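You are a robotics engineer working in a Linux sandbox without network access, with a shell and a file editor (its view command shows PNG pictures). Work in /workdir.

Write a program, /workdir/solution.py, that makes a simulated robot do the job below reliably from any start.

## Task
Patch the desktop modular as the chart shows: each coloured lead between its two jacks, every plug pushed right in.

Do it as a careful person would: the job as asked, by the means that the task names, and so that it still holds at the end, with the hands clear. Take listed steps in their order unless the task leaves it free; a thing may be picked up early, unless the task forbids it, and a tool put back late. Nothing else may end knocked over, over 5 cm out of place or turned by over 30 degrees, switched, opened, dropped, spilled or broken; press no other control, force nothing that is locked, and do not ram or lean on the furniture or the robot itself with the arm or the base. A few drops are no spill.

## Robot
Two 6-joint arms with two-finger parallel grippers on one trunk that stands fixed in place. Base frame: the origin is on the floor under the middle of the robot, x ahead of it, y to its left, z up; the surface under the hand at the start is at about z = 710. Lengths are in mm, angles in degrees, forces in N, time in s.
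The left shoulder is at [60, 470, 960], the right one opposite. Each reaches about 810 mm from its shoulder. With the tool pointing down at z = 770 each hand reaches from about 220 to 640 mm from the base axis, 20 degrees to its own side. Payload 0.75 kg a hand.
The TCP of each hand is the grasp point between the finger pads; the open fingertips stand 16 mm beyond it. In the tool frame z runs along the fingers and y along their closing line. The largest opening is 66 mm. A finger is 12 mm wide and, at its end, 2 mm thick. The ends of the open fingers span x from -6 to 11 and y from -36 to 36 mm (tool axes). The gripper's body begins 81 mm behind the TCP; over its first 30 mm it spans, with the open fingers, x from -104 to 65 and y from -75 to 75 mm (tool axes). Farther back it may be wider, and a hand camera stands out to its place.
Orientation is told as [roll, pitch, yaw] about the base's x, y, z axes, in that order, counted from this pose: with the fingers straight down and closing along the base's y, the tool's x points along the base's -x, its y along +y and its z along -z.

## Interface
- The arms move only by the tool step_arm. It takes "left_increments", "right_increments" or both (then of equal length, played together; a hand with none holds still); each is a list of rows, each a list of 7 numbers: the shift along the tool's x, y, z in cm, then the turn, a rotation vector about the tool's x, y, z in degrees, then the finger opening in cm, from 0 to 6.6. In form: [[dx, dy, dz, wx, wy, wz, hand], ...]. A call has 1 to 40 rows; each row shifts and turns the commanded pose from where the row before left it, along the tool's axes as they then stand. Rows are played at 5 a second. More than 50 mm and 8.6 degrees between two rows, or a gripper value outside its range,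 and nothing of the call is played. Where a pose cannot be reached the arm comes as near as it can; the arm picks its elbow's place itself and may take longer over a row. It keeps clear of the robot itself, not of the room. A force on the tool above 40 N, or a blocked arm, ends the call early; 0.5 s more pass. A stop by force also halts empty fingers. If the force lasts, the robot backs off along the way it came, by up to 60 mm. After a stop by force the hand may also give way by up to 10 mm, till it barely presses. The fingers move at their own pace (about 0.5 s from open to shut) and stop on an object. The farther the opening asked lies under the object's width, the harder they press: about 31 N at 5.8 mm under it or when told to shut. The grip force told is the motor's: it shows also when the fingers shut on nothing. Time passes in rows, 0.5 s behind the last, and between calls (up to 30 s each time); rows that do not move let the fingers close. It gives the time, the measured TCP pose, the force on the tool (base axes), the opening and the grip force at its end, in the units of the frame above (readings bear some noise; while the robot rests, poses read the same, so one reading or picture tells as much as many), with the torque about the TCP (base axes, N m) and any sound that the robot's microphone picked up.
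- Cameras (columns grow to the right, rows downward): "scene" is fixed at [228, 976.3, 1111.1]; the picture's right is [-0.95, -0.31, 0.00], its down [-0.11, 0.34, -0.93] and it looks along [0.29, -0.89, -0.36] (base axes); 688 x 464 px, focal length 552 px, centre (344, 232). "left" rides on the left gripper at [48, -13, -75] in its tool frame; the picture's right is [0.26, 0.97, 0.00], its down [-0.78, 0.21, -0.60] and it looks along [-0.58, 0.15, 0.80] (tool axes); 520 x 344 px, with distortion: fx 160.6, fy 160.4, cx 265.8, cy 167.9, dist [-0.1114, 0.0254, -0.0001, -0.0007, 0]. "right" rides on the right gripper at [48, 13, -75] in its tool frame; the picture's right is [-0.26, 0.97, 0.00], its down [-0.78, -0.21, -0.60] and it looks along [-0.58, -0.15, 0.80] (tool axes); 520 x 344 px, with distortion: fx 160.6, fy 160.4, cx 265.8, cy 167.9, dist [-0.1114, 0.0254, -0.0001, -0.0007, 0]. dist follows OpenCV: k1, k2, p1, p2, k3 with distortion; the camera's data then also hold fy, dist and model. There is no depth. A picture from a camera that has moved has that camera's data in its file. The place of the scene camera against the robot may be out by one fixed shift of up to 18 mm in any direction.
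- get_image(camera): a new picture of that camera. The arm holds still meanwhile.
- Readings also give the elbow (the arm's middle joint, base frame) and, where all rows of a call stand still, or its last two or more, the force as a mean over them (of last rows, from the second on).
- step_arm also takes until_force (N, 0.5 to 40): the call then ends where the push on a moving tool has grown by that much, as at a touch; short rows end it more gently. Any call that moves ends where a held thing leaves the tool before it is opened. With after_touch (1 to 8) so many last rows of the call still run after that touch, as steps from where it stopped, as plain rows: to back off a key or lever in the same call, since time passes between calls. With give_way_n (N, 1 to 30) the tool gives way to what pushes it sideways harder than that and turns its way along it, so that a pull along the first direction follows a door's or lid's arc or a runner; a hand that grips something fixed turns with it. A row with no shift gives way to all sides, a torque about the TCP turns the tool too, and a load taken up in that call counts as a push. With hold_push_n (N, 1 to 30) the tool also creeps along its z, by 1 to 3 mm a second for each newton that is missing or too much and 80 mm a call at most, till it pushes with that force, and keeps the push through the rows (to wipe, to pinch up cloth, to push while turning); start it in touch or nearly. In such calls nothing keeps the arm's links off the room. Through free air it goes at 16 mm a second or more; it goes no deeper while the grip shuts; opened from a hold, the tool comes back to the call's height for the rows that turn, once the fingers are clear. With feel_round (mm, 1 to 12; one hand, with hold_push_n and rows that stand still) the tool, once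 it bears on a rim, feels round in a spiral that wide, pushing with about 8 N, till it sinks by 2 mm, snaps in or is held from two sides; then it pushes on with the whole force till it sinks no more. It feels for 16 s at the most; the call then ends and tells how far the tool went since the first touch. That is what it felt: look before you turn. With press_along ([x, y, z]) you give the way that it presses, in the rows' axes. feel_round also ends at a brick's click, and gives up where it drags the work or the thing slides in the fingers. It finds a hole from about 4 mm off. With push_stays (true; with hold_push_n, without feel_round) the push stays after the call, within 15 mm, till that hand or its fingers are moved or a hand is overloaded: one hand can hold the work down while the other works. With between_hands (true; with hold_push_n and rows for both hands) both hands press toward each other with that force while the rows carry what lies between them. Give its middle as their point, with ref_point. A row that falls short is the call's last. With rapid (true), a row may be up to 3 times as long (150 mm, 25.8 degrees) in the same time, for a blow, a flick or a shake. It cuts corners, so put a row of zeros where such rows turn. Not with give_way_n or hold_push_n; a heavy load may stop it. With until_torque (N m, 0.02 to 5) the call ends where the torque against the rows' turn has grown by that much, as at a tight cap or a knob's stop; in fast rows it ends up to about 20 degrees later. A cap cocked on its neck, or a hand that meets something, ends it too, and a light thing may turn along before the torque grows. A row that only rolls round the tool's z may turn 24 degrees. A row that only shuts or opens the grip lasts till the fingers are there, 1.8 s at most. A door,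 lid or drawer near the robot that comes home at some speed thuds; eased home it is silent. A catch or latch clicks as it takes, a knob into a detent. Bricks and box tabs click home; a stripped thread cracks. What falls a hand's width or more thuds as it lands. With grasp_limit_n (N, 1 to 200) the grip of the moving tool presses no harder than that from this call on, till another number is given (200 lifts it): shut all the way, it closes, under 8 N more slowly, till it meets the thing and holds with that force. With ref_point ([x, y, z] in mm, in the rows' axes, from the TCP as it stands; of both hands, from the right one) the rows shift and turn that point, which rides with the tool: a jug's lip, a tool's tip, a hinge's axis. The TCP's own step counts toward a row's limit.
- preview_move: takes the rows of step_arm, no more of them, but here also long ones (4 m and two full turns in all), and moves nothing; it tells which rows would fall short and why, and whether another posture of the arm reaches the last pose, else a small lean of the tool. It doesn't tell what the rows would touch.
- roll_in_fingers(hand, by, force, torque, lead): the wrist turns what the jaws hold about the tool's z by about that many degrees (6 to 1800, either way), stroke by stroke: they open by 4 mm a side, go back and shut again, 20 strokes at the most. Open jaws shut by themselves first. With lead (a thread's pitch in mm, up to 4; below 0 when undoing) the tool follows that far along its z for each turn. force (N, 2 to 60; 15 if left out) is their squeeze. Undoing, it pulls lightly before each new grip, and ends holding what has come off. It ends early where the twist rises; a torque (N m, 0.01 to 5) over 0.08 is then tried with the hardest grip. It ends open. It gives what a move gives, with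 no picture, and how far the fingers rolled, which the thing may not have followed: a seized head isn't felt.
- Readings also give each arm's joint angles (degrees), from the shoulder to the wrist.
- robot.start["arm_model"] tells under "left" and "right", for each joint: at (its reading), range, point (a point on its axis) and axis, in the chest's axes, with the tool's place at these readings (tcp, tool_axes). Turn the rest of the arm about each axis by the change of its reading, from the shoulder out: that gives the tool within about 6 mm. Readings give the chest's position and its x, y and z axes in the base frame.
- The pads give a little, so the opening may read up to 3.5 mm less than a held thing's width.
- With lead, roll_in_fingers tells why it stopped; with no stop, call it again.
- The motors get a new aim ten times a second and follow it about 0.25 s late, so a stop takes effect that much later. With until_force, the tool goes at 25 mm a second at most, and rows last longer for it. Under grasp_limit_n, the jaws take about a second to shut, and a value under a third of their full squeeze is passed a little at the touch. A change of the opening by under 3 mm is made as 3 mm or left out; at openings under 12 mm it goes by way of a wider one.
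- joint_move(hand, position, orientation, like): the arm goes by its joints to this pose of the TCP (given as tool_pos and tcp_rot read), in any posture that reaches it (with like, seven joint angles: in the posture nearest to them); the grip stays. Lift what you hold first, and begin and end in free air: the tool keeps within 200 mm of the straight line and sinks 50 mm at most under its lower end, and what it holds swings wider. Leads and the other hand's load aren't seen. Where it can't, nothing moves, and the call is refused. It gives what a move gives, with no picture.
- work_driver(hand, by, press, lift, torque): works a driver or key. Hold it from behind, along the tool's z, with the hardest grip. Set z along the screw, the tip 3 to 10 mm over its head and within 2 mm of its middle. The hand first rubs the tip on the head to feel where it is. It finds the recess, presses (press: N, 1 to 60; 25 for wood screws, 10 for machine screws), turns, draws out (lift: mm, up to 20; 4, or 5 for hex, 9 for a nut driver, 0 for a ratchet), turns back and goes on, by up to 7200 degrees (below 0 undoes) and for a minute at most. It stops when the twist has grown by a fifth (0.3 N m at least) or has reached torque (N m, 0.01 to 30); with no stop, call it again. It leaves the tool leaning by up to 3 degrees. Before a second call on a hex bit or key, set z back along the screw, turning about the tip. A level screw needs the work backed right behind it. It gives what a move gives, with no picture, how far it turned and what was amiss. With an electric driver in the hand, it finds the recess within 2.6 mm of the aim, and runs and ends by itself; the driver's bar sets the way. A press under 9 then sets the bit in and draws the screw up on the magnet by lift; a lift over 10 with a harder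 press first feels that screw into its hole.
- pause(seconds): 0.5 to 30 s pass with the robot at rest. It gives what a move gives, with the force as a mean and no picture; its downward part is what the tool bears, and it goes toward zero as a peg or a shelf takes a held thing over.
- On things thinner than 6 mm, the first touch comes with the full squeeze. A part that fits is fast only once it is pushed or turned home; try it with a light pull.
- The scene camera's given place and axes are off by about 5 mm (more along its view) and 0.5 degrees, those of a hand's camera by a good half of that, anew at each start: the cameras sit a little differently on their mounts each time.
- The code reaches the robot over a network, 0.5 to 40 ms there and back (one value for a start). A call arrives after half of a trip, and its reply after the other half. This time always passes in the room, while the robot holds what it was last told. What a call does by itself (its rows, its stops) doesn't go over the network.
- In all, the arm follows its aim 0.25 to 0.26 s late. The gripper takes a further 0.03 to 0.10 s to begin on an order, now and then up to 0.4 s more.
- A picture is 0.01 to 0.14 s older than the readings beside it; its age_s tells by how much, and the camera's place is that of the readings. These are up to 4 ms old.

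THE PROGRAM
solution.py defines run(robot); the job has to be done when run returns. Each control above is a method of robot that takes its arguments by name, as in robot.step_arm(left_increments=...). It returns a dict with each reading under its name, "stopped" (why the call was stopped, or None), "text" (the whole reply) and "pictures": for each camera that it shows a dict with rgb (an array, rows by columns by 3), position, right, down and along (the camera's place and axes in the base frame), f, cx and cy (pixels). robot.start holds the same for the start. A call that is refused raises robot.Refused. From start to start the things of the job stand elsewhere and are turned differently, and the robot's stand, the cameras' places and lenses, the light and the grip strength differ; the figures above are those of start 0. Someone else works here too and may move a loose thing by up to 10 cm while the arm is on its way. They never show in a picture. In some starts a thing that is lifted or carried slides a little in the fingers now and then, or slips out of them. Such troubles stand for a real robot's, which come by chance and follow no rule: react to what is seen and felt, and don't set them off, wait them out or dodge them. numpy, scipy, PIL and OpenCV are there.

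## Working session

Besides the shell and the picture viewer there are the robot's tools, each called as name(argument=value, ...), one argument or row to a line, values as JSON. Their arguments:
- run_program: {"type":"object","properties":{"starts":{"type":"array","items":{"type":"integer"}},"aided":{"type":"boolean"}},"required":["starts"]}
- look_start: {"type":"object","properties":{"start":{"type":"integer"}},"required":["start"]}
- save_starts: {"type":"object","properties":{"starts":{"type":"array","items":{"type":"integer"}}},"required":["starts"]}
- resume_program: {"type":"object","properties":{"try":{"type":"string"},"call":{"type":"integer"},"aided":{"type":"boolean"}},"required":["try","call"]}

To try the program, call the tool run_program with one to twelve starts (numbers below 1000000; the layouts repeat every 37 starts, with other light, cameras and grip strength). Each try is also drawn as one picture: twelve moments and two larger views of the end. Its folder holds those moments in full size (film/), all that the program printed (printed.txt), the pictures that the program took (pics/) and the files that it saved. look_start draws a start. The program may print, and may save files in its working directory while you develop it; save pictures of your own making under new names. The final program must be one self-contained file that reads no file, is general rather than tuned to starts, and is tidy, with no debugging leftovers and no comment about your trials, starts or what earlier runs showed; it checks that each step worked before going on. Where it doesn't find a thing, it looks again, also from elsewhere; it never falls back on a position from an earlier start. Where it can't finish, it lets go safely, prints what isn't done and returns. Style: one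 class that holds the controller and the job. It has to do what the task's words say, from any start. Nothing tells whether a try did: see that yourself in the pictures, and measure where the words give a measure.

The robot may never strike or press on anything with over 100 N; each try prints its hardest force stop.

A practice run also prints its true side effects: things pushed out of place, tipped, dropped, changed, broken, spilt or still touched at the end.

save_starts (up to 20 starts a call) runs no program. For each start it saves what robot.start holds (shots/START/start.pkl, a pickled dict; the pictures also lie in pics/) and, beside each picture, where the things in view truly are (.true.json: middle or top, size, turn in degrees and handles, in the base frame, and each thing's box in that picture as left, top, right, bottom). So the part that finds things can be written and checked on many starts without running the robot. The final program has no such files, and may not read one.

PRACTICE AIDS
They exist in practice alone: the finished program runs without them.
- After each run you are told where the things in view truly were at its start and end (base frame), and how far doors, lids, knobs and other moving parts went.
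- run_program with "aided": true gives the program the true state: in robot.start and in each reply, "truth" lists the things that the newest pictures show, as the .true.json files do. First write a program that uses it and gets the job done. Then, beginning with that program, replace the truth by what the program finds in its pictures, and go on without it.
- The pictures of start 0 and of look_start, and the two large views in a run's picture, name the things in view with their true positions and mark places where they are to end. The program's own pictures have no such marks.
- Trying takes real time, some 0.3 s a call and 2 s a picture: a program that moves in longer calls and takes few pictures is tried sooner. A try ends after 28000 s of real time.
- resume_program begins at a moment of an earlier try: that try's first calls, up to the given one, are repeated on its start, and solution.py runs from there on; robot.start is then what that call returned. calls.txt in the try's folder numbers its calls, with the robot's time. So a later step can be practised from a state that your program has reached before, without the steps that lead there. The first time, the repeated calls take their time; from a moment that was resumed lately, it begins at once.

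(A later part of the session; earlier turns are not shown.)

```bash
cd /workdir && cat src/60_job.py
```

```text
    # ---- Handling plugs

    def travel_to_any(self, hand, postures):
        self.park(OTHER[hand])
        now = self.joints(hand)
        return any(self.travel(hand, posture) for posture in sorted(postures, key=lambda q: np.abs(q - now).sum()))

    def has_barrel(self, hand):
        return 10.5 < self.opening(hand) < 15.5

    def close_on(self, hand, centre, axis, fussy):
        """Shut the fingers on a plug and note how it lies in them; gives the width of what they met.

        They open again if that isn't a barrel or, when fussy, if they seem to pinch a cable with it.
        """
        self.set_grip(hand, 0.0, rest=4)
        width = self.opening(hand)
        if 11.2 < width < 13.0 or self.has_barrel(hand) and not fussy:
            tcp, axes = self.pose(hand)
            self.held[hand] = hold_at((centre - tcp) @ axes, axis @ axes)
        else:
            self.let_go(hand)
        return width

    def let_go(self, hand):
        self.set_grip(hand, PLUG_OPENING, rest=3)
        self.held[hand] = None
        self.snagged.discard(hand)

    def view_in_colour(self, hand, colour):
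        view = self.picture(hand)
        self.add_cues(view, colour)
        return view

    def measure_hold(self, hand, colour):
        self.held[hand] = self.fit_hold(self.view_in_colour(hand, colour), self.held[hand])
        return self.held[hand]

    def inspect_hold(self, hand, colour):
        """Take the held plug to where it is seen well, if its lead allows, and measure anew how it lies in the fingers."""
        for postures in itertools.islice(self.showing_postures(hand, colour), 3):
            if self.has_barrel(hand) and self.travel_to_any(hand, postures):
                self.measure_hold(hand, colour)
                break

    def holds_well(self, hand):
        return self.has_barrel(hand) and is_firm(self.held[hand])

    def take_loose(self, grasp, colour):
        """Pick a plug off the desk or the panel."""
        hand, plug, tilt = grasp.hand, grasp.plug, grasp.hold.values[0]
        self.grip[hand] = PLUG_OPENING
        if not self.travel_to_any(hand, grasp.postures):
            return False
        plug = self.fit_lying([self.view_in_colour(hand, colour)], plug.values, (5, 5, 0, 4, 0))
        if plug.score < 0.8 or length(plug.centre - grasp.plug.centre) > 14:
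            return False
        hold, axes, positions = self.desk_way(plug, tilt, *grasp.lean)
        aim = positions[-1] + axes @ hold.pad
        if self.guide(hand, hold.pad, aim + 18 * UP, self.wrist_for(hand, hold.pad, aim, axes), 2.0):
            if (self.guide(hand, hold.pad, aim + 8 * UP, tolerance=2.0)
                    and self.lower(hand, hold.pad, aim, (-1, 2, 4), 2.2) > -6):
                if grasp.lean[0]:
                    self.set_grip(hand, 17.0)
                    self.lower(hand, hold.pad, self.point_of(hand, hold.pad), (5,), 0)
                self.close_on(hand, plug.centre, plug.axis, fussy=self.misses_at(plug) < 2)
        self.shift(hand, 60 * UP, stride=12, rest=2)
        if not (self.held[hand] and self.has_barrel(hand)):
            return False
        hold = self.measure_hold(hand, colour)
        if not (is_firm(hold) and hold.metal > 0.55 and abs(hold.values[0] - tilt) < 6):
            self.inspect_hold(hand, colour)
        return self.has_barrel(hand) and self.held[hand].paint > 0.2

    def arrive_at(self, hand, jack, step):
        """Come before a jack by a step that ends in a picture. Gives that picture and the jack's mouth, or twice None.

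        If the picture doesn't show the jack where it should be, the modular is looked for anew.
        """
        view = step()
        mouth = view and self.sight_jack(view, jack)
        if view and mouth is None:
            self.shift(hand, 55 * UP)
            view = step() if self.refind_panel(hand) else None
            mouth = view and self.sight_jack(view, jack)
        return view, self.jack_place(jack) if view and mouth is None else mouth

    def face_standing(self, grasp):
        """Bring the open fingers before a plug that stands in a jack. Gives a picture from there, or None."""
        hand, pad, axes = grasp.hand, grasp.hold.pad, grasp.axes
        aim = self.standing_centre(grasp.jack) - GRIP_AT * UP
        before = aim + 22 * UP - 22 * unit(axes[:, 2] * [1, 1, 0])
        self.grip[hand] = PLUG_OPENING
        if not self.travel_to_any(hand, grasp.postures):
            return None
        if self.guide(hand, pad, before, self.wrist_for(hand, pad, aim, axes), 3):
            return self.picture(hand)
        self.shift(hand, 45 * UP)
        return None

    def grip_standing(self, grasp, fussy):
        """Close the fingers on a plug that stands in a jack. Gives the place of the jack's mouth, or None.

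        A plug that is repeatedly neither seen nor felt is no longer taken to be there.
        """
        hand, jack, hold = grasp.hand, grasp.jack, grasp.hold
        view, mouth = self.arrive_at(hand, jack, lambda: self.face_standing(grasp))
        if view is None:
            return None
        depth, clearness = self.measure_standing(view, jack, mouth)
        if clearness > 0.5:
            self.depths[jack] = min(depth, HOME)
        centre = mouth + (PLUG_TIP - self.depth_in(jack)) * UP
        aim = centre - GRIP_AT * UP
        outward = unit(-grasp.axes[:, 2] * [1, 1, 0])
        doubt = float(clearness < 0.3)
        if self.guide(hand, hold.pad, aim + 3 * UP + 18 * outward, tolerance=2.5) and self.guide(hand, hold.pad, aim):
            width = self.close_on(hand, centre, -UP, fussy and self.setbacks["pinched", jack] < 2)
            if self.held[hand]:
                self.missed[jack] = 0
                return np.array([*self.point_of(hand, self.held[hand].pad)[:2], mouth[2]])
            self.setbacks["pinched", jack] += width > 11
            self.depths[jack] = min(self.depths[jack] + 9 * (width < 11), HOME)
            doubt = (doubt + 1) * (width < 2)
        self.withdraw(hand)
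        self.missed[jack] += doubt
        if self.missed[jack] >= 4:
            self.last_seen[self.standing[jack]] = [self.jack_place(jack)]
            self.forget(jack)
        return None

    def forget(self, jack):
        del self.standing[jack]
        self.seated.discard(jack)
        self.missed[jack] = self.setbacks["pinched", jack] = 0

    def withdraw(self, hand):
        """Let go of a plug in a jack and back away from it."""
        self.relax(hand)
        self.let_go(hand)
        self.shift(hand, -33 * self.pose(hand)[1][:, 2] + 5 * UP, 45 * UP, stride=12)

    def tip_of(self, hand):
        return self.held[hand].centre + PLUG_TIP * self.held[hand].axis

    def heard(self, word):
        return any(word in sound for sound in self.sounds)

    def slide(self, hand, mouth, depth, limit):
        """Move the held plug along its jack to a depth or until it snaps home, with a limited force.

        The pads are kept on the jack's axis, or the plug would cant; where it sticks, it is rocked.
        Gives the depth reached, or minus infinity if the plug turns out not to be in the jack.
        """
        hold, axes, idle = self.held[hand], self.pose(hand)[1], self.lag(hand)
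        along = (hold.pad - hold.centre) @ hold.axis
        pad = hold.centre + along * hold.axis
        axes = swing(axes @ (hold.axis * [1, 0, 1]), -UP) @ axes
        level = mouth + (PLUG_TIP - along) * UP
        astray = (self.point_of(hand, pad) - level) * [1, 1, 0]
        sunk = (level - self.point_of(hand, pad))[2]
        way, push, stuck = np.sign(depth - sunk), 0.0, False
        self.sounds = []
        for _ in range(18):
            if way * (depth - sunk) < 0 or push > limit or self.heard("snap"):
                break
            axes = axes @ about_z(turn_vector(axes.T @ self.pose(hand)[1])[2])
            target = level - (sunk + way * (1 if stuck else 3)) * UP + astray * np.clip((13 - sunk) / 6, 0, 1)
            goal = posed(hand, self.joints(hand), target - axes @ pad, axes)
            push += 2.5 if stuck else 1.0
            sides = 3.5 * direction(np.arange(0, 405, 45.0), 0.0) if stuck and push > 7 and sunk > 8 else []
            if not self.play(hand, [self.pushing_aim(hand, pad, goal, idle, way * push, side) for side in [*sides, 0 * UP]]):
                break
            now = self.point_of(hand, pad)
            stuck, sunk = way * ((level - now)[2] - sunk) < 1.2, (level - now)[2]
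            if way > 0 and length((now - target)[:2]) > 5 and not self.heard("snap"):
                return -np.inf
            missing = (goal - self.joints(hand))[1] / -lead_per_newton(hand, goal, pad)[1, 2]
            push = max(push + way * missing, push if stuck else 0)
        return sunk

    def is_caught(self, hand):
        """Whether the held plug resists a light push to either side, as it does with its tip in a jack."""
        pad, joints, idle = self.held[hand].pad, self.joints(hand), self.lag(hand)
        side = unit(self.pose(hand)[1][:, 1] * [1, 1, 0])
        give = (tool_point(hand, joints + lead_per_newton(hand, joints, pad) @ side, pad) - self.point_of(hand, pad)) @ side
        push, places = np.clip(11 / give, 1.5, 4), []
        for sense in (1, -1):
            self.play(hand, [self.pushing_aim(hand, pad, joints, idle, 0.0, sense * push * side)])
            places.append(self.point_of(hand, pad))
        self.play(hand, [self.pushing_aim(hand, pad, joints, idle, 0.0)])
        self.wiggle = (places[0] - places[1]) @ side, 2 * push * give
        return (places[0] - places[1]) @ side < 3 + push * give

    def take_standing(self, grasp):
        """Draw a plug out of the jack in which it stands."""
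        hand, jack = grasp.hand, grasp.jack
        mouth = self.grip_standing(grasp, fussy=True)
        if mouth is None:
            return False
        depth = self.slide(hand, mouth, 4, 28)
        if depth > 4:
            if self.heard("pop"):
                self.seated.discard(jack)
            self.depths[jack] = (self.depths[jack] + depth) / 2
            self.withdraw(hand)
            return False
        self.forget(jack)
        self.shift(hand, 55 * UP, stride=10)
        return self.has_barrel(hand)

    def hoist(self, hand, colour):
        """Lift the held plug until its lead hangs free, and set the other end down where it is easy to take."""
        place = self.landing_place(hand, colour)
        now = self.joints(hand)
        postures = inverse(hand, place + [-40, 0, 300], hold_axes(direction(0.0, 0.0), UP, 50))
        if postures:
            middle = min(postures, key=lambda q: np.abs(q - now).sum())
            top, *way = [placed(hand, middle, place + [x, y * SIDE[hand], z])
                         for x, y, z in ((80, 0, 500), (75, 0, 420), (10, 5, 340), (-80, 15, 260), (-160, 20, 190))]
            if self.travel(hand, top):
                self.play(hand, [self.command[hand]], rest=8)
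                self.go(hand, way, stride=15)
                self.last_seen[colour], self.failed_picks[colour] = [place], []

    def hover(self, hand, jack):
        """Hold the plug upright over a jack. Gives a picture from there, or None."""
        approach = self.jack_approach(hand, jack, self.held[hand])
        if not (approach and self.travel_to_any(hand, approach.postures) and self.has_barrel(hand)):
            return None
        self.setbacks[approach.mark] += 0.5
        tip, place = self.tip_of(hand), self.jack_place(jack)
        if self.guide(hand, tip, place + 22 * UP, self.wrist_for(hand, tip, place - 3 * UP, approach.axes), 2.5):
            return self.picture(hand)
        self.shift(hand, 40 * UP)
        return None

    def enter_jack(self, hand, jack):
        """Bring the held plug's tip into a jack. Gives the place of the jack's mouth and the depth, or None."""
        view, mouth = self.arrive_at(hand, jack, lambda: self.hover(hand, jack))
        if view is None:
            return None
        if self.setbacks[hand, jack] >= 2 or self.setbacks["push", jack]:
            self.clear_mouth(hand, mouth, 11 + 3 * min(self.setbacks["push", jack] // 2, 3))
        depth = self.find_hole(hand, mouth)
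        if depth:
            return mouth, depth
        self.shift(hand, 55 * UP)
        return None

    def clear_mouth(self, hand, mouth, radius):
        """Push any cable away from a jack by circling it with the tip of the held plug, just above the panel."""
        tip, start = self.tip_of(hand), heading(self.pose(hand)[1][:, 2]) + 90
        rim = mouth + 5 * direction(start, 0.0)
        if self.guide(hand, tip, rim + 8 * UP):
            level = np.clip(self.touch(hand, tip, rim)[2] - mouth[2], -2, 1) + 1.5
            self.creep(hand, tip, rim + level * UP)
            for outward in direction(start + np.arange(0, 361, 60), 0.0):
                spots = [mouth + level * UP + share * radius * outward for share in (1, 0.75, 0.5)]
                rooms = [min(self.clearance(hand, placed(hand, self.joints(hand), spot + 10 * UP, tip)), 1) for spot in spots]
                self.creep(hand, tip, spots[int(np.argmax(rooms))], stride=5)
            self.creep(hand, tip, self.point_of(hand, tip) + 10 * UP)

    def touch(self, hand, point, spot):
        """Lower a point of the tool to a spot and press lightly straight down; gives where it gets to."""
        goals = [placed(hand, self.joints(hand), spot - depth * UP, point, 0.05) for depth in (-2, 0, 1.5)]
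        self.play(hand, [self.pushing_aim(hand, point, goal, self.lag(hand), push) for goal, push in zip(goals, (0, 0, 2.5))], 1)
        return self.point_of(hand, point)

    def next_probe(self, hand, mouth, touches):
        """Where the hole most likely catches the held plug's tip, after some touches that missed it.

        The tip's place is least sure along the camera's line of sight; the level of the touches tells of that error.
        """
        def catch(distance):
            return 0.92 * np.exp(-(distance / 1.8) ** 4)

        sight = self.pose(hand)[1] @ (self.tip_of(hand) - camera_place(hand))
        offsets = level_grid((-8, -6), (11.1, 6.1), 0, 0.5).reshape(-1, 3)
        spots = mouth + offsets @ about_z(heading(sight)).T
        ahead = np.clip(-0.5 * (np.median([touch[2] for touch in touches]) - mouth[2]), -1.5, 2.5) if touches else 0.0
        odds = sum(share * np.exp(-0.5 * length((offsets[:, :2] - (middle + ahead, 0)) / spread) ** 2) / np.prod(spread)
                   for share, middle, spread in ((0.7, 0.9, (1.4, 0.9)), (0.3, 2.0, (3.8, 1.7))))
        for touch in touches:
            odds = odds * (1 - catch(length((spots - touch)[:, :2])))
        return spots[np.argmax(catch(length(spots[:, None] - spots)) @ odds)]

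    def find_hole(self, hand, mouth):
        """Touch the panel around a jack's mouth until the held plug goes in. Gives its depth then, or None."""
        tip = self.tip_of(hand)
        touches, levels, drift = [], [], np.zeros(3)
        for _ in range(8):
            spot = np.array([*(self.next_probe(hand, mouth, touches) - drift)[:2], np.median(levels or mouth[2])])
            if not (self.has_barrel(hand) and self.guide(hand, tip, spot + 4.5 * UP, tolerance=1.3)):
                break
            touch = self.touch(hand, tip, spot)
            if touch[2] < spot[2] - (0.9 if levels else 1.6):
                inside = max(mouth[2] - spot[2], 0) + 8
                depth = self.slide(hand, mouth, inside - 1, 3)
                if depth > inside - 1:
                    depth = self.slide(hand, mouth, STANDING, 9)
                if depth > inside:
                    return depth
                if depth < -5 or (levels and depth > mouth[2] - levels[0] + 4):
                    break
            touches.append(touch)
            levels.append(np.clip(touch[2], mouth[2] - 6, mouth[2] + 10))
            drift = 0.5 * (drift + (touch - spot) * [1, 1, 0])
            self.creep(hand, tip, np.array([*touch[:2], max(spot[2], touch[2]) + 8]), stride=5)
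        return None

    def push_home(self, hand, jack, mouth):
        """Push the held plug home. Gives the depth that it then has, or None if it isn't in the jack at all."""
        self.slide(hand, mouth, HOME + 7, min(20 + 4 * self.setbacks["push", jack], 28))
        if self.heard("snap") or jack in self.seated:
            self.seated.add(jack)
            return HOME
        self.setbacks["push", jack] += 1
        self.relax(hand)
        depth = (mouth - self.point_of(hand, self.tip_of(hand)))[2]
        return min(depth, HOME - 3) if self.is_caught(hand) else None

    def insert(self, hand, jack, colour):
        """Put the held plug into a jack: home if it belongs there and its partner stands, else so far that it stands."""
        entry = self.enter_jack(hand, jack)
        if entry:
            mouth, depth = entry
            if jack in self.wiring[colour] and self.jacks_with(colour):
                self.spy(hand, jack, mouth)
                depth = self.push_home(hand, jack, mouth)
            elif not self.is_caught(hand):
                depth = None
            if depth:
                self.standing[jack], self.depths[jack] = colour, depth
                self.withdraw(hand)
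                return True
            self.shift(hand, 80 * UP, stride=8)
        self.setbacks[hand, jack] += 1
        return False

    def spy(self, hand, jack, mouth):
        pass

    def deliver(self, hand, colour, jack, source):
        """Put the held plug into a jack or, failing that, into any other. Gives the jack that took it, or None."""
        for attempt in range(4):
            if hand in self.snagged:
                jack = source
            elif attempt > 1:
                jack = next(iter(self.spare_jacks(hand, colour, source)), None)
            if not (jack and self.holds_well(hand)):
                break
            if self.insert(hand, jack, colour):
                return jack
            self.inspect_hold(hand, colour)
        return None

    def lay_down(self, hand, colour):
        """Lay the held plug on the desk where it is easy to take again, or else right below, and open the fingers."""
        hold = self.held[hand]
        for place in itertools.islice(self.resting_places(hand, colour), 4) if self.opening(hand) > 3 else ():
            if self.travel_to_any(hand, place.postures):
                wrist = self.wrist_for(hand, hold.centre, place.centre, place.axes)
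                self.guide(hand, hold.centre, place.centre + 22 * UP, wrist, 3)
                self.lower(hand, hold.centre, place.centre, range(-16, 5, 4), 2.5)
                break
        for _ in range(4 * (self.opening(hand) > 3)):
            room = self.clearance(hand, self.joints(hand))
            if room > 12:
                self.shift(hand, (7 - room) * UP)
        self.last_seen[colour] = [self.point_of(hand, hold.centre)] + self.last_seen.get(colour, [])
        self.let_go(hand)
        self.shift(hand, 60 * UP)

    def push_again(self, grasp):
        """Take hold of a plug that stands in its jack and push it; tell whether it could be gripped."""
        hand, jack = grasp.hand, grasp.jack
        mouth = self.grip_standing(grasp, fussy=False)
        if mouth is not None:
            self.depths[jack] = self.push_home(hand, jack, mouth) or self.depths[jack]
            self.withdraw(hand)
        return mouth is not None

    def move_plug(self, move, colour):
        """Carry out a move, and tell whether it went as planned. A plug that won't go home is now and then put in afresh."""
        grasp, hand = move.grasp, move.grasp.hand
        afresh = bool(grasp.jack) and grasp.jack == move.jack and not move.hoist
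        if afresh and self.setbacks["push", move.jack] % 3 != 2:
            return self.push_again(grasp) and move.jack in self.seated
        self.setbacks["hoist", colour] += bool(grasp.jack) and move.hoist
        taken = self.take_standing(grasp) if grasp.jack else self.take_loose(grasp, colour)
        self.setbacks["push", move.jack] += afresh and not taken
        if grasp.plug and taken:
            self.last_seen[colour] = [place for place in self.last_seen[colour] if length(place - grasp.plug.centre) > 1]
        if taken and move.hoist:
            self.hoist(hand, colour)
        if taken and afresh:
            self.inspect_hold(hand, colour)
        jack = taken and move.jack and self.deliver(hand, colour, move.jack, grasp.jack)
        if jack:
            self.last_seen[colour] = [self.dragged(place, jack) for place in self.last_seen.get(colour, [])]
        elif grasp.plug and not taken:
            self.failed_picks[colour].append(grasp.plug.centre)
        if self.held[hand]:
            self.lay_down(hand, colour)
        return taken and jack == move.jack

    # ---- The job

    def is_patched(self, colour):
        return self.seated.issuperset(self.wiring[colour])

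    def patch_lead(self, colour):
        self.in_work = colour
        for _ in range(12):
            move = None if self.is_patched(colour) else self.plan_move(colour)
            if move is None:
                break
            if not self.move_plug(move, colour):
                self.setbacks[move.grasp.mark] += 1
        if len(self.jacks_with(colour)) == 2:
            self.last_seen[colour] = []

    def lead_order(self):
        """The leads that are not patched yet, those next to the modular first."""
        def remoteness(colour):
            return min((abs(self.to_panel(place)[1]) for place in self.last_seen.get(colour, [])), default=np.inf)

        return sorted((colour for colour in self.wiring if not self.is_patched(colour)), key=remoteness)

    def inspect(self):
        """Look over the finished patch, and push again any plug that seems to stand high.

        If a plug was heard to pop out, that goes for every plug that isn't seen to be home.
        """
        unseen, high = set(self.seated), set()
        for eye, hand in itertools.product(((-170, 110, 150), (-60, 260, 170), (-170, 20, 170)), HANDS):
            side = np.array([1, SIDE[hand], 1])
            view = unseen and self.look(hand, self.from_panel(side * eye), self.from_panel(side * [0, 90, 0]))
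            for jack in list(unseen) if view else ():
                mouth = self.sight_jack(view, jack)
                depth, clearness = (0, 0) if mouth is None else self.measure_standing(view, jack, mouth)
                if clearness > 0.55 and depth > HOME - 2.5:
                    unseen.remove(jack)
                elif clearness > 0.55 and depth < HOME - 4:
                    high.add(jack)
        for jack in unseen if self.popped else unseen & high:
            for grasp in sorted(self.jack_grasps(jack), key=lambda grasp: -grasp.merit)[:4]:
                if jack not in self.standing or self.push_again(grasp):
                    break
        self.popped = False

    def is_done(self):
        return bool(self.wiring) and all(map(self.is_patched, self.wiring))

    def patch(self):
        for hand in HANDS:
            self.renew_command(hand)
        for hand in HANDS:
            self.calibrate(hand)
        self.wiring = self.read_chart()
        self.survey()
        for _ in range(5):
            for colour in self.lead_order():
                self.patch_lead(colour)
            if self.is_done():
                self.inspect()
            if self.is_done():
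                break

    def finish(self):
        """Let go of anything, take the hands clear and tell what is left to do."""
        for hand in HANDS:
            if self.held[hand]:
                self.lay_down(hand, self.in_work)
            self.park(hand)
        if self.is_done():
            print("All leads are patched.")
        else:
            print("Not patched:", ", ".join(self.lead_order()) or "all leads")


def run(robot):
    patcher = Patcher(robot)
    try:
        patcher.patch()
    except GiveUp as reason:
        print("Stopped because", reason)
    finally:
        patcher.finish()
```

```bash
cd /workdir && cat src/30_class.py
```

```text
class GiveUp(Exception):
    """A step could not be done."""


class Patcher:
    """Controller of both arms, and the job."""

    def __init__(self, robot):
        self.robot = robot
        self.sounds = []
        self.halted = self.popped = False
        self.take(robot.start)
        self.command = {}
        self.lags = {hand: np.array([WEIGHT_LAG - FRICTION_LAG, WEIGHT_LAG + FRICTION_LAG]) for hand in HANDS}
        self.grip = {hand: WIDE_OPEN for hand in HANDS}
        self.errors = {hand: np.zeros(12) for hand in HANDS}
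        self.panel = np.array([410.0, 0.0, DESK_Z + CASE_HEIGHT, 0.0])
        self.ring_views = []
        self.chart = None
        self.white = {}
        self.held = {hand: None for hand in HANDS}
        self.parked = set()
        self.snagged = set()
        self.wiring = {}
        self.in_work = None
        self.standing = {}
        self.depths = {}
        self.missed = collections.Counter()
        self.seated = set()
        self.last_seen = {}
        self.failed_picks = collections.defaultdict(list)
        self.setbacks = collections.Counter()

    # ---- Where the arms are

    def read_pose(self, hand):
        axes = Rotation.from_euler("xyz", self.reading[hand + "_tcp_rot"], degrees=True).as_matrix() @ TOOL_DOWN
        return np.array(self.reading[hand + "_tool_pos"], float), axes

    def take(self, reply):
        """Keep a reply. The joint angles are refined by the pose, which is read more finely."""
        self.reading = reply
        self.read_joints = {hand: posed(hand, np.delete(reply[hand + "_joint angles"], 2), *self.read_pose(hand))
                            for hand in HANDS}
        if reply.get("heard"):
            self.sounds.append(str(reply["heard"]))
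            self.popped |= "pop" in self.sounds[-1]

    def joints(self, hand):
        return self.read_joints[hand] + self.errors[hand][:6]

    @staticmethod
    def corrected(hand, joints, offsets, position, axes):
        """A pose on the hand as read, moved to where the joint offsets put it."""
        read_tcp, read_axes = forward(hand, joints)
        true_tcp, true_axes = forward(hand, joints + offsets)
        change = true_axes @ read_axes.T
        return true_tcp + change @ (position - read_tcp), change @ axes

    def pose(self, hand):
        return forward(hand, self.joints(hand))

    def point_of(self, hand, point):
        return tool_point(hand, self.joints(hand), point)

    def force(self, hand):
        return np.array(self.reading[hand + "_ft_force"], float)

    def opening(self, hand):
        return self.reading[hand + "_opening"]

    # ---- What stands in their way

    def to_panel(self, points):
        return (points - self.panel[:3]) @ about_z(self.panel[3])

    def from_panel(self, points):
        return points @ about_z(self.panel[3]).T + self.panel[:3]

    def jack_place(self, jack):
        return self.from_panel(JACK_PLACES[JACKS.index(jack)])

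    def desk_z(self):
        return self.panel[2] - CASE_HEIGHT

    def chart_frame(self, x, y, yaw):
        return np.array([x, y, self.desk_z()]), about_z(yaw) @ about_y(CHART_LEAN - 90)

    def chart_distance(self, points):
        origin, axes = self.chart_frame(*(self.chart or (max(self.panel[0] + 140, 580), self.panel[1], 0)))
        spare = np.array([0, 0 if self.chart else 60, 0])
        return box_distance((points - origin) @ axes, CHART_LOW - spare, CHART_HIGH + spare)

    def room_distance(self, points, but=None):
        """Distance of each point from the furniture, the modular, the chart and the plugs in all jacks but one."""
        local = self.to_panel(points)
        distances = [points[:, 2] - self.desk_z(), box_distance(points, STAND_LOW, STAND_HIGH), self.chart_distance(points),
                     box_distance(local, CASE_LOW, CASE_HIGH), post_distance(local, KNOB_PLACES, 13, 20),
                     self.plug_distance(points, but)]
        return np.min(distances, axis=0)

    def plug_distance(self, points, but=None, radius=BARREL_RADIUS, rise=0.0):
        """Distance of each point from the plugs in the jacks, or from a wider space for their cables."""
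        jacks = [jack for jack in self.standing if jack != but]
        if not jacks:
            return np.full(len(points), 1000.0)
        heights = [PLUG_TIP - PLUG_BACK - self.depth_in(jack) + rise for jack in jacks]
        return post_distance(self.to_panel(points), JACK_PLACES[[JACKS.index(jack) for jack in jacks]], radius, heights)

    def depth_in(self, jack):
        return HOME if jack in self.seated else self.depths[jack]

    def clearance(self, hand, joints):
        """How far a hand and what it holds are from everything else."""
        tcp, axes = forward(hand, joints)
        hold = self.held[hand]
        load = [hold.centre + PLUG_POINTS[:, None] * hold.axis] if hold else []
        points = np.concatenate([finger_points(self.grip[hand]), BODY_POINTS] + load)
        return self.room_distance(points @ axes.T + tcp).min()

    # ---- Moving

    def play(self, hand, poses, rest=0):
        """Move the commanded pose through some poses, a row for each; tell whether it went all the way."""
        self.parked.discard(hand)
        rows, (position, axes) = [], self.command[hand]
        for end in poses + poses[-1:] * rest:
            count = int(rows_needed((position, axes), end, 48, 8.2)) + 1
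            twist = turn_vector(axes.T @ end[1]) / count
            for _ in range(count):
                rows.append(np.array([*(axes.T @ (end[0] - position) / count / 10), *twist, self.grip[hand] / 10]).tolist())
                axes = axes @ turn(twist)
            position, axes = end
        for first in range(0, len(rows), 40):
            self.take(self.robot.step_arm(**{hand + "_increments": rows[first:first + 40]}))
            self.halted = bool(self.reading["stopped"])
            if self.halted or "out of reach" in self.reading["text"]:
                self.renew_command(hand)
                return False
        self.command[hand] = poses[-1]
        return True

    def renew_command(self, hand):
        """Make an arm hold where it is, so that its commanded pose is known."""
        if not self.swing_to(hand, self.joints(hand)):
            self.command[hand] = forward(hand, self.read_joints[hand] + self.lags[hand].mean(0))

    def set_grip(self, hand, opening, rest=2):
        self.grip[hand] = opening
        return self.play(hand, [self.command[hand]], rest)

    def lag(self, hand):
        return posed(hand, self.read_joints[hand], *self.command[hand]) - self.read_joints[hand]

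    def strain(self, hand):
        """How far something holds the tool off its aim, beyond what weight and friction account for."""
        joints, lag = self.read_joints[hand], self.lag(hand)
        excess = lag - np.clip(lag, WEIGHT_LAG - FRICTION_LAG, WEIGHT_LAG + FRICTION_LAG)
        return length(forward(hand, joints + excess)[0] - forward(hand, joints)[0])

    def go(self, hand, way, stride=35.0, rest=0):
        """Follow some postures at an even pace, aiming each motor ahead by what its joint lags."""
        way = paced(hand, [self.joints(hand), *way], stride) - self.errors[hand][:6]
        lag, aims = self.lag(hand), []
        for joints, change in zip(way[1:], np.diff(way, axis=0)):
            lag = np.where(np.abs(change) * (len(way) - 1) < 0.06, lag, np.choose(change > 0, self.lags[hand]))
            aims.append(forward(hand, joints + lag))
        return self.play(hand, aims, rest)

    def learn_lags(self, hand, before):
        """After a move through free air, note how far the three big joints lag when they turn down or up."""
        now, lags = self.read_joints[hand], self.lags[hand]
        lag, moved = self.lag(hand), np.abs(now - before) > 0.1
        up = np.where(moved, now > before, lag > lags.mean(0))
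        miss = (lag - np.choose(up, lags)) * (moved | (lag < lags[0]) | (lag > lags[1])) * (np.arange(6) < 3)
        middle = np.clip(lags.mean(0) + 0.45 * miss, WEIGHT_LAG - 0.5 - FRICTION_LAG, WEIGHT_LAG + 0.5 + FRICTION_LAG)
        half = np.clip((lags[1] - lags[0]) / 2 + np.where(up, 0.1, -0.1) * miss, 0.7 * FRICTION_LAG, 1.3 * FRICTION_LAG)
        self.lags[hand] = np.array([middle - half, middle + half])

    def shift(self, hand, *changes, stride=15.0, rest=0):
        """Move the tool in straight lines without turning it."""
        way, (position, axes) = [self.joints(hand)], self.pose(hand)
        for change in changes:
            count = int(length(change) / 15) + 1
            for _ in range(count):
                position = position + change / count
                way.append(posed(hand, way[-1], position, axes))
        return self.go(hand, way[1:], stride, rest)

    def relax(self, hand):
        """Stop pressing on anything."""
        return self.play(hand, [forward(hand, self.read_joints[hand] + self.lags[hand].mean(0))])

    def creep(self, hand, point, target, wrist=None, stride=8.0):
        """Move a point of the tool by the three big joints; the wrist, which moves in jerks, is left alone unless given."""
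        goal = self.joints(hand)
        goal[3:] = goal[3:] if wrist is None else wrist
        return self.go(hand, [placed(hand, goal, target, point, 0.05)], stride)

    def guide(self, hand, point, target, wrist=None, tolerance=1.5):
        """Bring a point of the tool to a target in free air."""
        for attempt in range(4):
            before = self.read_joints[hand]
            moved = self.creep(hand, point, target, None if attempt else wrist)
            if not moved or length(self.force(hand)) > 28 or self.strain(hand) > 16:
                self.relax(hand)
                return False
            self.learn_lags(hand, before)
            miss = length((target - self.point_of(hand, point)) * [1, 1, 0.5])
            if miss < tolerance:
                break
        return miss < tolerance + 3

    def lower(self, hand, point, aim, depths, lag):
        """Lower a point of the tool through some depths below an aim until it lags; gives the depth that it reached."""
        for depth in depths:
            now = self.point_of(hand, point)
            spot = aim if now[2] > aim[2] + 1 else now
            moved = self.creep(hand, point, np.array([*spot[:2], aim[2] - depth]), stride=3)
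            reached = aim[2] - self.point_of(hand, point)[2]
            if not moved or depth - reached > lag:
                break
        return reached

    def pushing_aim(self, hand, point, goal, idle, down, side=(0, 0, 0)):
        """The command with which a point of the tool, at a nearby posture, pushes down (or up) and to a side with given forces.

        A deeper aim alone would push outward as well. The joints that need not move keep their idle lag.
        """
        lead = lead_per_newton(hand, goal, point)
        sense = np.clip((goal - self.joints(hand) + lead @ side) / 0.1, -1, 1)
        sense[1] = np.copysign(1, down)
        lag = idle + np.abs(sense) * (np.choose(sense > 0, self.lags[hand]) - idle)
        return forward(hand, goal - self.errors[hand][:6] + lag + lead @ (side - down * UP))

    def wrist_for(self, hand, point, target, axes):
        """The wrist angles that the arm needs to have the tool's axes so when a point of it is at a target."""
        return posed(hand, self.joints(hand), target - axes @ point, axes)[3:]

    def swing_to(self, hand, joints):
        """Go to a nearby posture by the joints."""
        joints = joints - self.errors[hand][:6] + self.lags[hand].mean(0)
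        position, axes = forward(hand, joints)
        with warnings.catch_warnings():
            warnings.simplefilter("ignore")
            angles = Rotation.from_matrix(axes @ TOOL_DOWN).as_euler("xyz", degrees=True)
        try:
            self.take(self.robot.joint_move(hand=hand, position=position.tolist(), orientation=angles.tolist(),
                                            like=np.insert(joints, 2, 0).tolist()))
        except self.robot.Refused:
            return False
        self.command[hand] = self.read_pose(hand) if self.reading["stopped"] else (position, axes)
        return not self.reading["stopped"]

    def way_over(self, hand, start, goal, level, back):
        """Postures that take the TCP up to a level, straight across as the wrist turns evenly, and down."""
        ends = [forward(hand, joints)[0] for joints in (start, goal)]
        tops = [end + max(level - end[2], 0) * UP for end in ends]
        count = int(max(2, np.ceil(np.abs((goal - start) / [7, 7, 7, 14, 10, 18]).max())))
        return [placed(hand, start + (goal - start) * share,
                       tops[0] + (tops[1] - tops[0]) * share - [back * np.sin(np.pi * share), 0, 0])
                for share in np.linspace(0, 1, count + 1)]

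    def follow(self, hand, way):
        """Follow some postures through free air. Where a cable may catch, go in stretches, and turn back if one does."""
        stride = 25 if self.held[hand] else 35
        way = paced(hand, [self.joints(hand), *way], stride / 3)
        places = np.array([forward(hand, joints)[0] for joints in way])
        from_plugs = self.plug_distance(places[:1])[0] < 120
        done = 0
        while done < len(way) - 1:
            wary = self.standing and (self.held[hand] or from_plugs and length(places[done] - places[0]) < 250)
            beyond = np.nonzero(length(places[done:-3] - places[done]) > 80)[0]
            end = done + beyond[0] if wary and len(beyond) else len(way) - 1
            went = self.go(hand, way[done + 1:end + 1], stride, rest=2 * (end == len(way) - 1))
            if self.halted or wary and self.strain(hand) > 16:
                self.snagged.add(hand)
                self.go(hand, way[np.abs(way - self.joints(hand)).sum(1).argmin()::-1], stride)
                return False
            if not went:
                return False
            done = end
        return True

    def travel(self, hand, goal, margin=45.0):
        """Go to a posture through free air, by the lowest way that keeps a margin. A snagged plug is not carried far."""
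        for attempt in range(3):
            start = self.joints(hand)
            if hand in self.snagged and self.held[hand] and length(forward(hand, goal)[0] - self.pose(hand)[0]) > 60:
                return False
            ways = [self.way_over(hand, start, goal, level, back)
                    for level, back in ((0, 0), (860, 0), (900, 0), (900, 50), (940, 0), (950, 70), (1000, 40), (1060, 80))]
            rooms = [min(margin + 20 * attempt, *(self.clearance(hand, joints) for joints in way)) for way in ways]
            if max(rooms) < 10:
                return False
            went = self.follow(hand, ways[int(np.argmax(rooms))] + [goal])
            if went and (np.abs(self.joints(hand) - goal).max() < 8 or self.swing_to(hand, goal)):
                return True
            if hand in self.snagged and not self.held[hand]:
                self.snagged.remove(hand)
                self.shift(hand, -50 * self.pose(hand)[1][:, 2])
        return False

    # ---- Looking

    def place_camera(self, view, errors):
        tcp, axes = view.tool = self.corrected(view.hand, view.joints, errors[:6], *view.read_tool)
        view.position, view.axes = tcp + axes @ (view.mount[0] + errors[6:9]), axes @ view.mount[1] @ turn(errors[9:])

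    def picture(self, hand):
        """A picture from a hand's camera, with its true place and the part that the fingers leave free."""
        shot = self.robot.get_image(camera=hand)["pictures"][hand]
        u, _, v = np.linalg.svd(np.array([shot["right"], shot["down"], shot["along"]], float).T)
        tcp, axes = self.read_pose(hand)
        view = SimpleNamespace(hand=hand, rgb=np.asarray(shot["rgb"], np.float32), joints=self.read_joints[hand],
                               read_tool=(tcp, axes), mount=((shot["position"] - tcp) @ axes, axes.T @ u @ v),
                               focal=np.array([shot["f"], shot.get("fy", shot["f"])]),
                               centre=np.array([shot["cx"], shot["cy"]]),
                               distortion=np.array(shot.get("dist", np.zeros(5)), float))
        self.place_camera(view, self.errors[hand])
        view.free = self.free_of_fingers(view, self.opening(hand))
        return view

    @staticmethod
    def free_of_fingers(view, opening):
        hidden = np.zeros(view.rgb.shape[:2], np.uint8)
        tcp, axes = view.tool
        for flip in (np.eye(3), MIRROR):
            for z in range(16, -70, -4):
                corners = np.concatenate([finger_section(opening, z), finger_section(opening, z - 4)])
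                if z < -42:
                    corners = np.concatenate([corners, corners + [2, 22, 0], corners + [2, 45, 0]])
                pixels = np.clip(project(view, corners @ flip @ axes.T + tcp), -2000, 2000)
                cv2.fillConvexPoly(hidden, cv2.convexHull(pixels.astype(np.int32)), 1)
        return 1 - cv2.dilate(hidden, np.ones((9, 9))).astype(np.float32)

    def look_posture(self, hand, eye, target, spins, margin=45.0):
        """A posture with the camera at the eye and the target in the free part of its picture."""
        sight = np.array([-0.12, 0.1 * SIDE[hand], 1.0])
        now = self.joints(hand)
        for spin in spins:
            axes = about_z(spin) @ TOOL_DOWN
            axes = swing(axes @ sight, target - eye) @ axes
            found = [q for q in inverse(hand, eye - axes @ camera_place(hand), axes)
                     if self.clearance(hand, q) > margin]
            if found:
                return min(found, key=lambda q: np.abs(q - now).sum())
        return None

    def look(self, hand, eye, target, spin=0.0, margin=45.0):
        """Take a picture of a target from about that eye; None if the hand can't get there."""
        self.park(OTHER[hand])
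        eye, target = np.array(eye, float), np.array(target, float)
        inward = unit((SHOULDER * [1, -SIDE[hand], 1] - eye) * [1, 1, 0])
        for back in (0, 30, 60, 100, 150):
            posture = self.look_posture(hand, eye + back * (inward + 0.3 * UP), target,
                                        [spin + more for more in (0, 20, -20, 45, -45)], margin)
            if posture is not None and self.travel(hand, posture):
                return self.picture(hand)
        return None

    def park(self, hand):
        home = np.array([330.0, 430.0 * SIDE[hand], 990.0])
        if hand not in self.parked and self.travel(hand, min(inverse(hand, home, TOOL_DOWN), key=lambda q: abs(q[3]))):
            self.parked.add(hand)

    # ---- The panel, and the arms' errors

    def match_rings(self, view, reach):
        """Match the jacks to the rings of a picture, within a reach of where they are expected."""
        self.place_camera(view, self.errors[view.hand])
        expected = self.from_panel(JACK_PLACES)
        rings = find_rings(view, expected.min(0) - reach - 60, expected.max(0) + reach + 30, self.panel[2])
        view.jacks, view.pixels = [], np.zeros((0, 2))
        if len(rings):
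            bare = self.from_panel(BEFORE_JACKS)
            jacks, matches, view.shift = match_grid(expected[:, :2], bare[:, :2], rings[:, :2], reach)
            view.jacks, view.pixels = jacks, project(view, rings[matches])
        return len(view.jacks)

    def ring_misses(self, view):
        self.place_camera(view, self.errors[view.hand])
        return project(view, self.from_panel(JACK_PLACES[view.jacks])) - view.pixels

    def adjust(self):
        """Fit the panel's place and both arms' errors to all rings seen so far."""
        def misses(values):
            self.panel, self.errors = values[:4], {"left": values[4:16], "right": values[16:]}
            priors = [self.errors[hand] / ERROR_SIZE for hand in HANDS] + [[(self.panel[2] - DESK_Z - CASE_HEIGHT) / 3]]
            return np.concatenate(priors + [self.ring_misses(view).ravel() / 0.5 for view in self.ring_views])

        start = np.concatenate([self.panel, self.errors["left"], self.errors["right"]])
        misses(least_squares(misses, start, loss="soft_l1", max_nfev=15).x)

    def learn_from(self, view):
        """Add the rings of a picture to the fit, unless they disagree with the others."""
        before = self.panel, self.errors
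        self.ring_views.append(view)
        self.adjust()
        if (self.match_rings(view, 4) >= 5 and np.all(np.abs(self.errors[view.hand]) < 5 * ERROR_SIZE)
                and all(np.median(length(self.ring_misses(seen))) < 1.0 for seen in self.ring_views)):
            return True
        self.ring_views.pop()
        self.panel, self.errors = before
        return False

    def find_panel(self, hand, offsets):
        """Look for the whole field of jacks with one hand."""
        known = bool(self.ring_views)
        middle = self.panel[:3].copy()
        for x, y in offsets:
            target = middle + [x, y * SIDE[hand], 0]
            view = self.look(hand, target + [-60, 70 * SIDE[hand], 290], target)
            if view and self.match_rings(view, 100 if known else 250) >= 16:
                if not known:
                    self.panel = self.panel + [*view.shift, 0, 0]
                if self.learn_from(view):
                    return True
        return False

    def refind_panel(self, hand):
        """Find the modular anew, by its dark top and then by its rings, in case it has been moved."""
        for y in (60, -20, 140):
            target = self.panel[:3] + [10, y * SIDE[hand], 0]
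            view = self.look(hand, target + [-50, 50 * SIDE[hand], 250], target)
            if view and self.fit_panel(view):
                return True
        return False

    def fit_panel(self, view):
        grey = (np.clip(1.5 - 2 * length(self.tints(view)) / length(WOOD), -0.5, 0.5)
                - (view.rgb.mean(-1) > np.median(view.rgb))).astype(np.float32) * view.free
        spots = level_grid((-110, -230), (165, 235), 0, 9).reshape(-1, 3)
        inside = np.clip(-box_distance(spots[:, :2], PANEL_LOW, PANEL_HIGH) / 6, -1, 1)

        def on_panels(places, points):
            cos, sin = np.cos(np.radians(places[:, 2:])), np.sin(np.radians(places[:, 2:]))
            return np.stack([places[:, :1] + points[:, 0] * cos - points[:, 1] * sin,
                             places[:, 1:2] + points[:, 0] * sin + points[:, 1] * cos, self.panel[2] + 0 * points[:, 0] * cos], -1)

        def score(places):
            return pick_up(grey + 0.5 * view.free, project(view, on_panels(places, spots))) @ inside

        before = self.panel
        places = block(np.arange(-120, 121, 15), np.arange(-120, 121, 15), (-16, -8, 0, 8, 16)) + before[[0, 1, 3]]
        place = climb(score, places[score(places).argmax()], (8, 8, 4))[0]
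        self.panel = np.insert(place, 2, before[2])
        if self.match_rings(view, 14) < 4:
            self.panel = before
            return False
        place = least_squares(lambda place: (project(view, on_panels(place[None], JACK_PLACES[view.jacks])[0]) - view.pixels).ravel(),
                              place, loss="soft_l1").x
        self.panel = np.insert(place, 2, before[2])
        if np.abs(self.panel - before).max() < 2.5 and abs(place[2] - before[3]) < 0.8:
            self.panel = before
        return True

    def calibrate(self, hand):
        """Look at the jacks from all sorts of postures to learn the errors of an arm."""
        side = np.array([1, SIDE[hand], 1])
        offsets = itertools.cycle([(x, y) for y in (0, -90, 90) for x in (20, 80, -40)])
        before = self.panel, self.errors, self.ring_views
        for _ in range(3):
            self.panel, self.errors, self.ring_views = *before[:2], list(before[2])
            if not self.find_panel(hand, itertools.islice(offsets, 9)):
                continue
            for eye, y, spin in [((-60, 90, 250), 30, -20), ((-20, 60, 190), 40, 45), ((-150, 110, 170), 60, 0),
                                 ((-110, 230, 170), 70, -60), ((20, 200, 190), 80, -110), ((-50, 110, 180), 90, -170),
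                                 ((-130, 20, 190), 20, 170), ((-70, 170, 170), 90, 100)]:
                view = self.look(hand, self.from_panel(side * eye), self.from_panel(side * [0, y, 0]), spin * SIDE[hand])
                for reach in (14, 34) if view else ():
                    if self.match_rings(view, reach) >= 6 and self.learn_from(view):
                        break
            views = [view for view in self.ring_views if view.hand == hand and self.match_rings(view, 4) >= 5]
            if len(views) >= 6:
                self.ring_views = before[2] + views
                self.adjust()
                self.white[hand] = self.panel_tint(views)
                return
        raise GiveUp(f"the {hand} arm could not be calibrated on the modular's jacks")

    def panel_tint(self, views):
        """The tint that a camera gives to the grey panel."""
        spots = self.from_panel(level_grid((-50, -170), (50, 170), 0, 4).reshape(-1, 3))
        seen = np.concatenate([pick_up(view.rgb, project(view, spots))[pick_up(view.free, project(view, spots)) > 0.99]
                               for view in views])
        return np.median(tint(seen), axis=0)

    def tints(self, view):
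        return tint(cv2.GaussianBlur(view.rgb, (0, 0), 0.6)) - self.white[view.hand]

    # ---- The chart

    def locate_chart(self, views):
        """Place of the chart, from its printed dots."""
        maps = []
        for view in views:
            dark = -np.log(view.rgb.min(-1) + 30)
            maps.append((cv2.GaussianBlur(dark, (0, 0), 1.5) - cv2.GaussianBlur(dark, (0, 0), 6)) * view.free)

        def score(places):
            yaw = np.radians(places[:, 2:])
            sheet = CHART_DOTS @ about_y(CHART_LEAN - 90).T
            dots = np.stack([places[:, :1] + sheet[:, 0] * np.cos(yaw) - sheet[:, 1] * np.sin(yaw),
                             places[:, 1:2] + sheet[:, 0] * np.sin(yaw) + sheet[:, 1] * np.cos(yaw),
                             self.desk_z() + sheet[:, 2] + 0 * yaw], -1)
            return sum(np.minimum(pick_up(dotted, project(view, dots)), 0.4).mean(1) for view, dotted in zip(views, maps))

        places = block(np.arange(120, 400, 5) + self.panel[0], np.arange(-130, 131, 5) + self.panel[1], range(-12, 13, 3))
        return tuple(climb(score, places[score(places).argmax()], (3, 3, 1.5))[0])

    def chart_wiring(self, views, place):
        """The jacks that the chart marks with each colour."""
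        origin, axes = self.chart_frame(*place)
        spots = (CHART_DOTS[:len(JACKS), None] + block((-3, 0, 3), (-3, 0, 3), (0,))) @ axes.T + origin
        seen = np.array([pick_up(view.free, project(view, spots)).min(1) > 0.99 for view in views])
        tints = np.array([pick_up(self.tints(view), project(view, spots)).mean(1) for view in views])
        tints = (tints * seen[..., None]).sum(0) / np.maximum(seen.sum(0), 1)[:, None]
        wiring = {}
        for jack, value in zip(JACKS, tints):
            if length(value) > 0.25:
                wiring.setdefault(max(COLOURS, key=lambda name: unit(COLOURS[name]) @ value), []).append(jack)
        return wiring if seen.any(0).all() and wiring and all(len(pair) == 2 for pair in wiring.values()) else None

    def read_chart(self):
        views = []
        for hand, y, z in [(hand, y, z) for y, z in ((30, 860), (-60, 890), (90, 840)) for hand in HANDS[::-1]]:
            y = self.panel[1] + y * SIDE[hand]
            view = self.look(hand, [440, y + 30 * SIDE[hand], 1010], [740, y, z])
            views += [view] if view else []
            if len(views) >= 2:
                place = self.locate_chart(views)
                wiring = self.chart_wiring(views, place)
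                if wiring:
                    self.chart = place
                    return wiring
        raise GiveUp("the chart could not be read")
```

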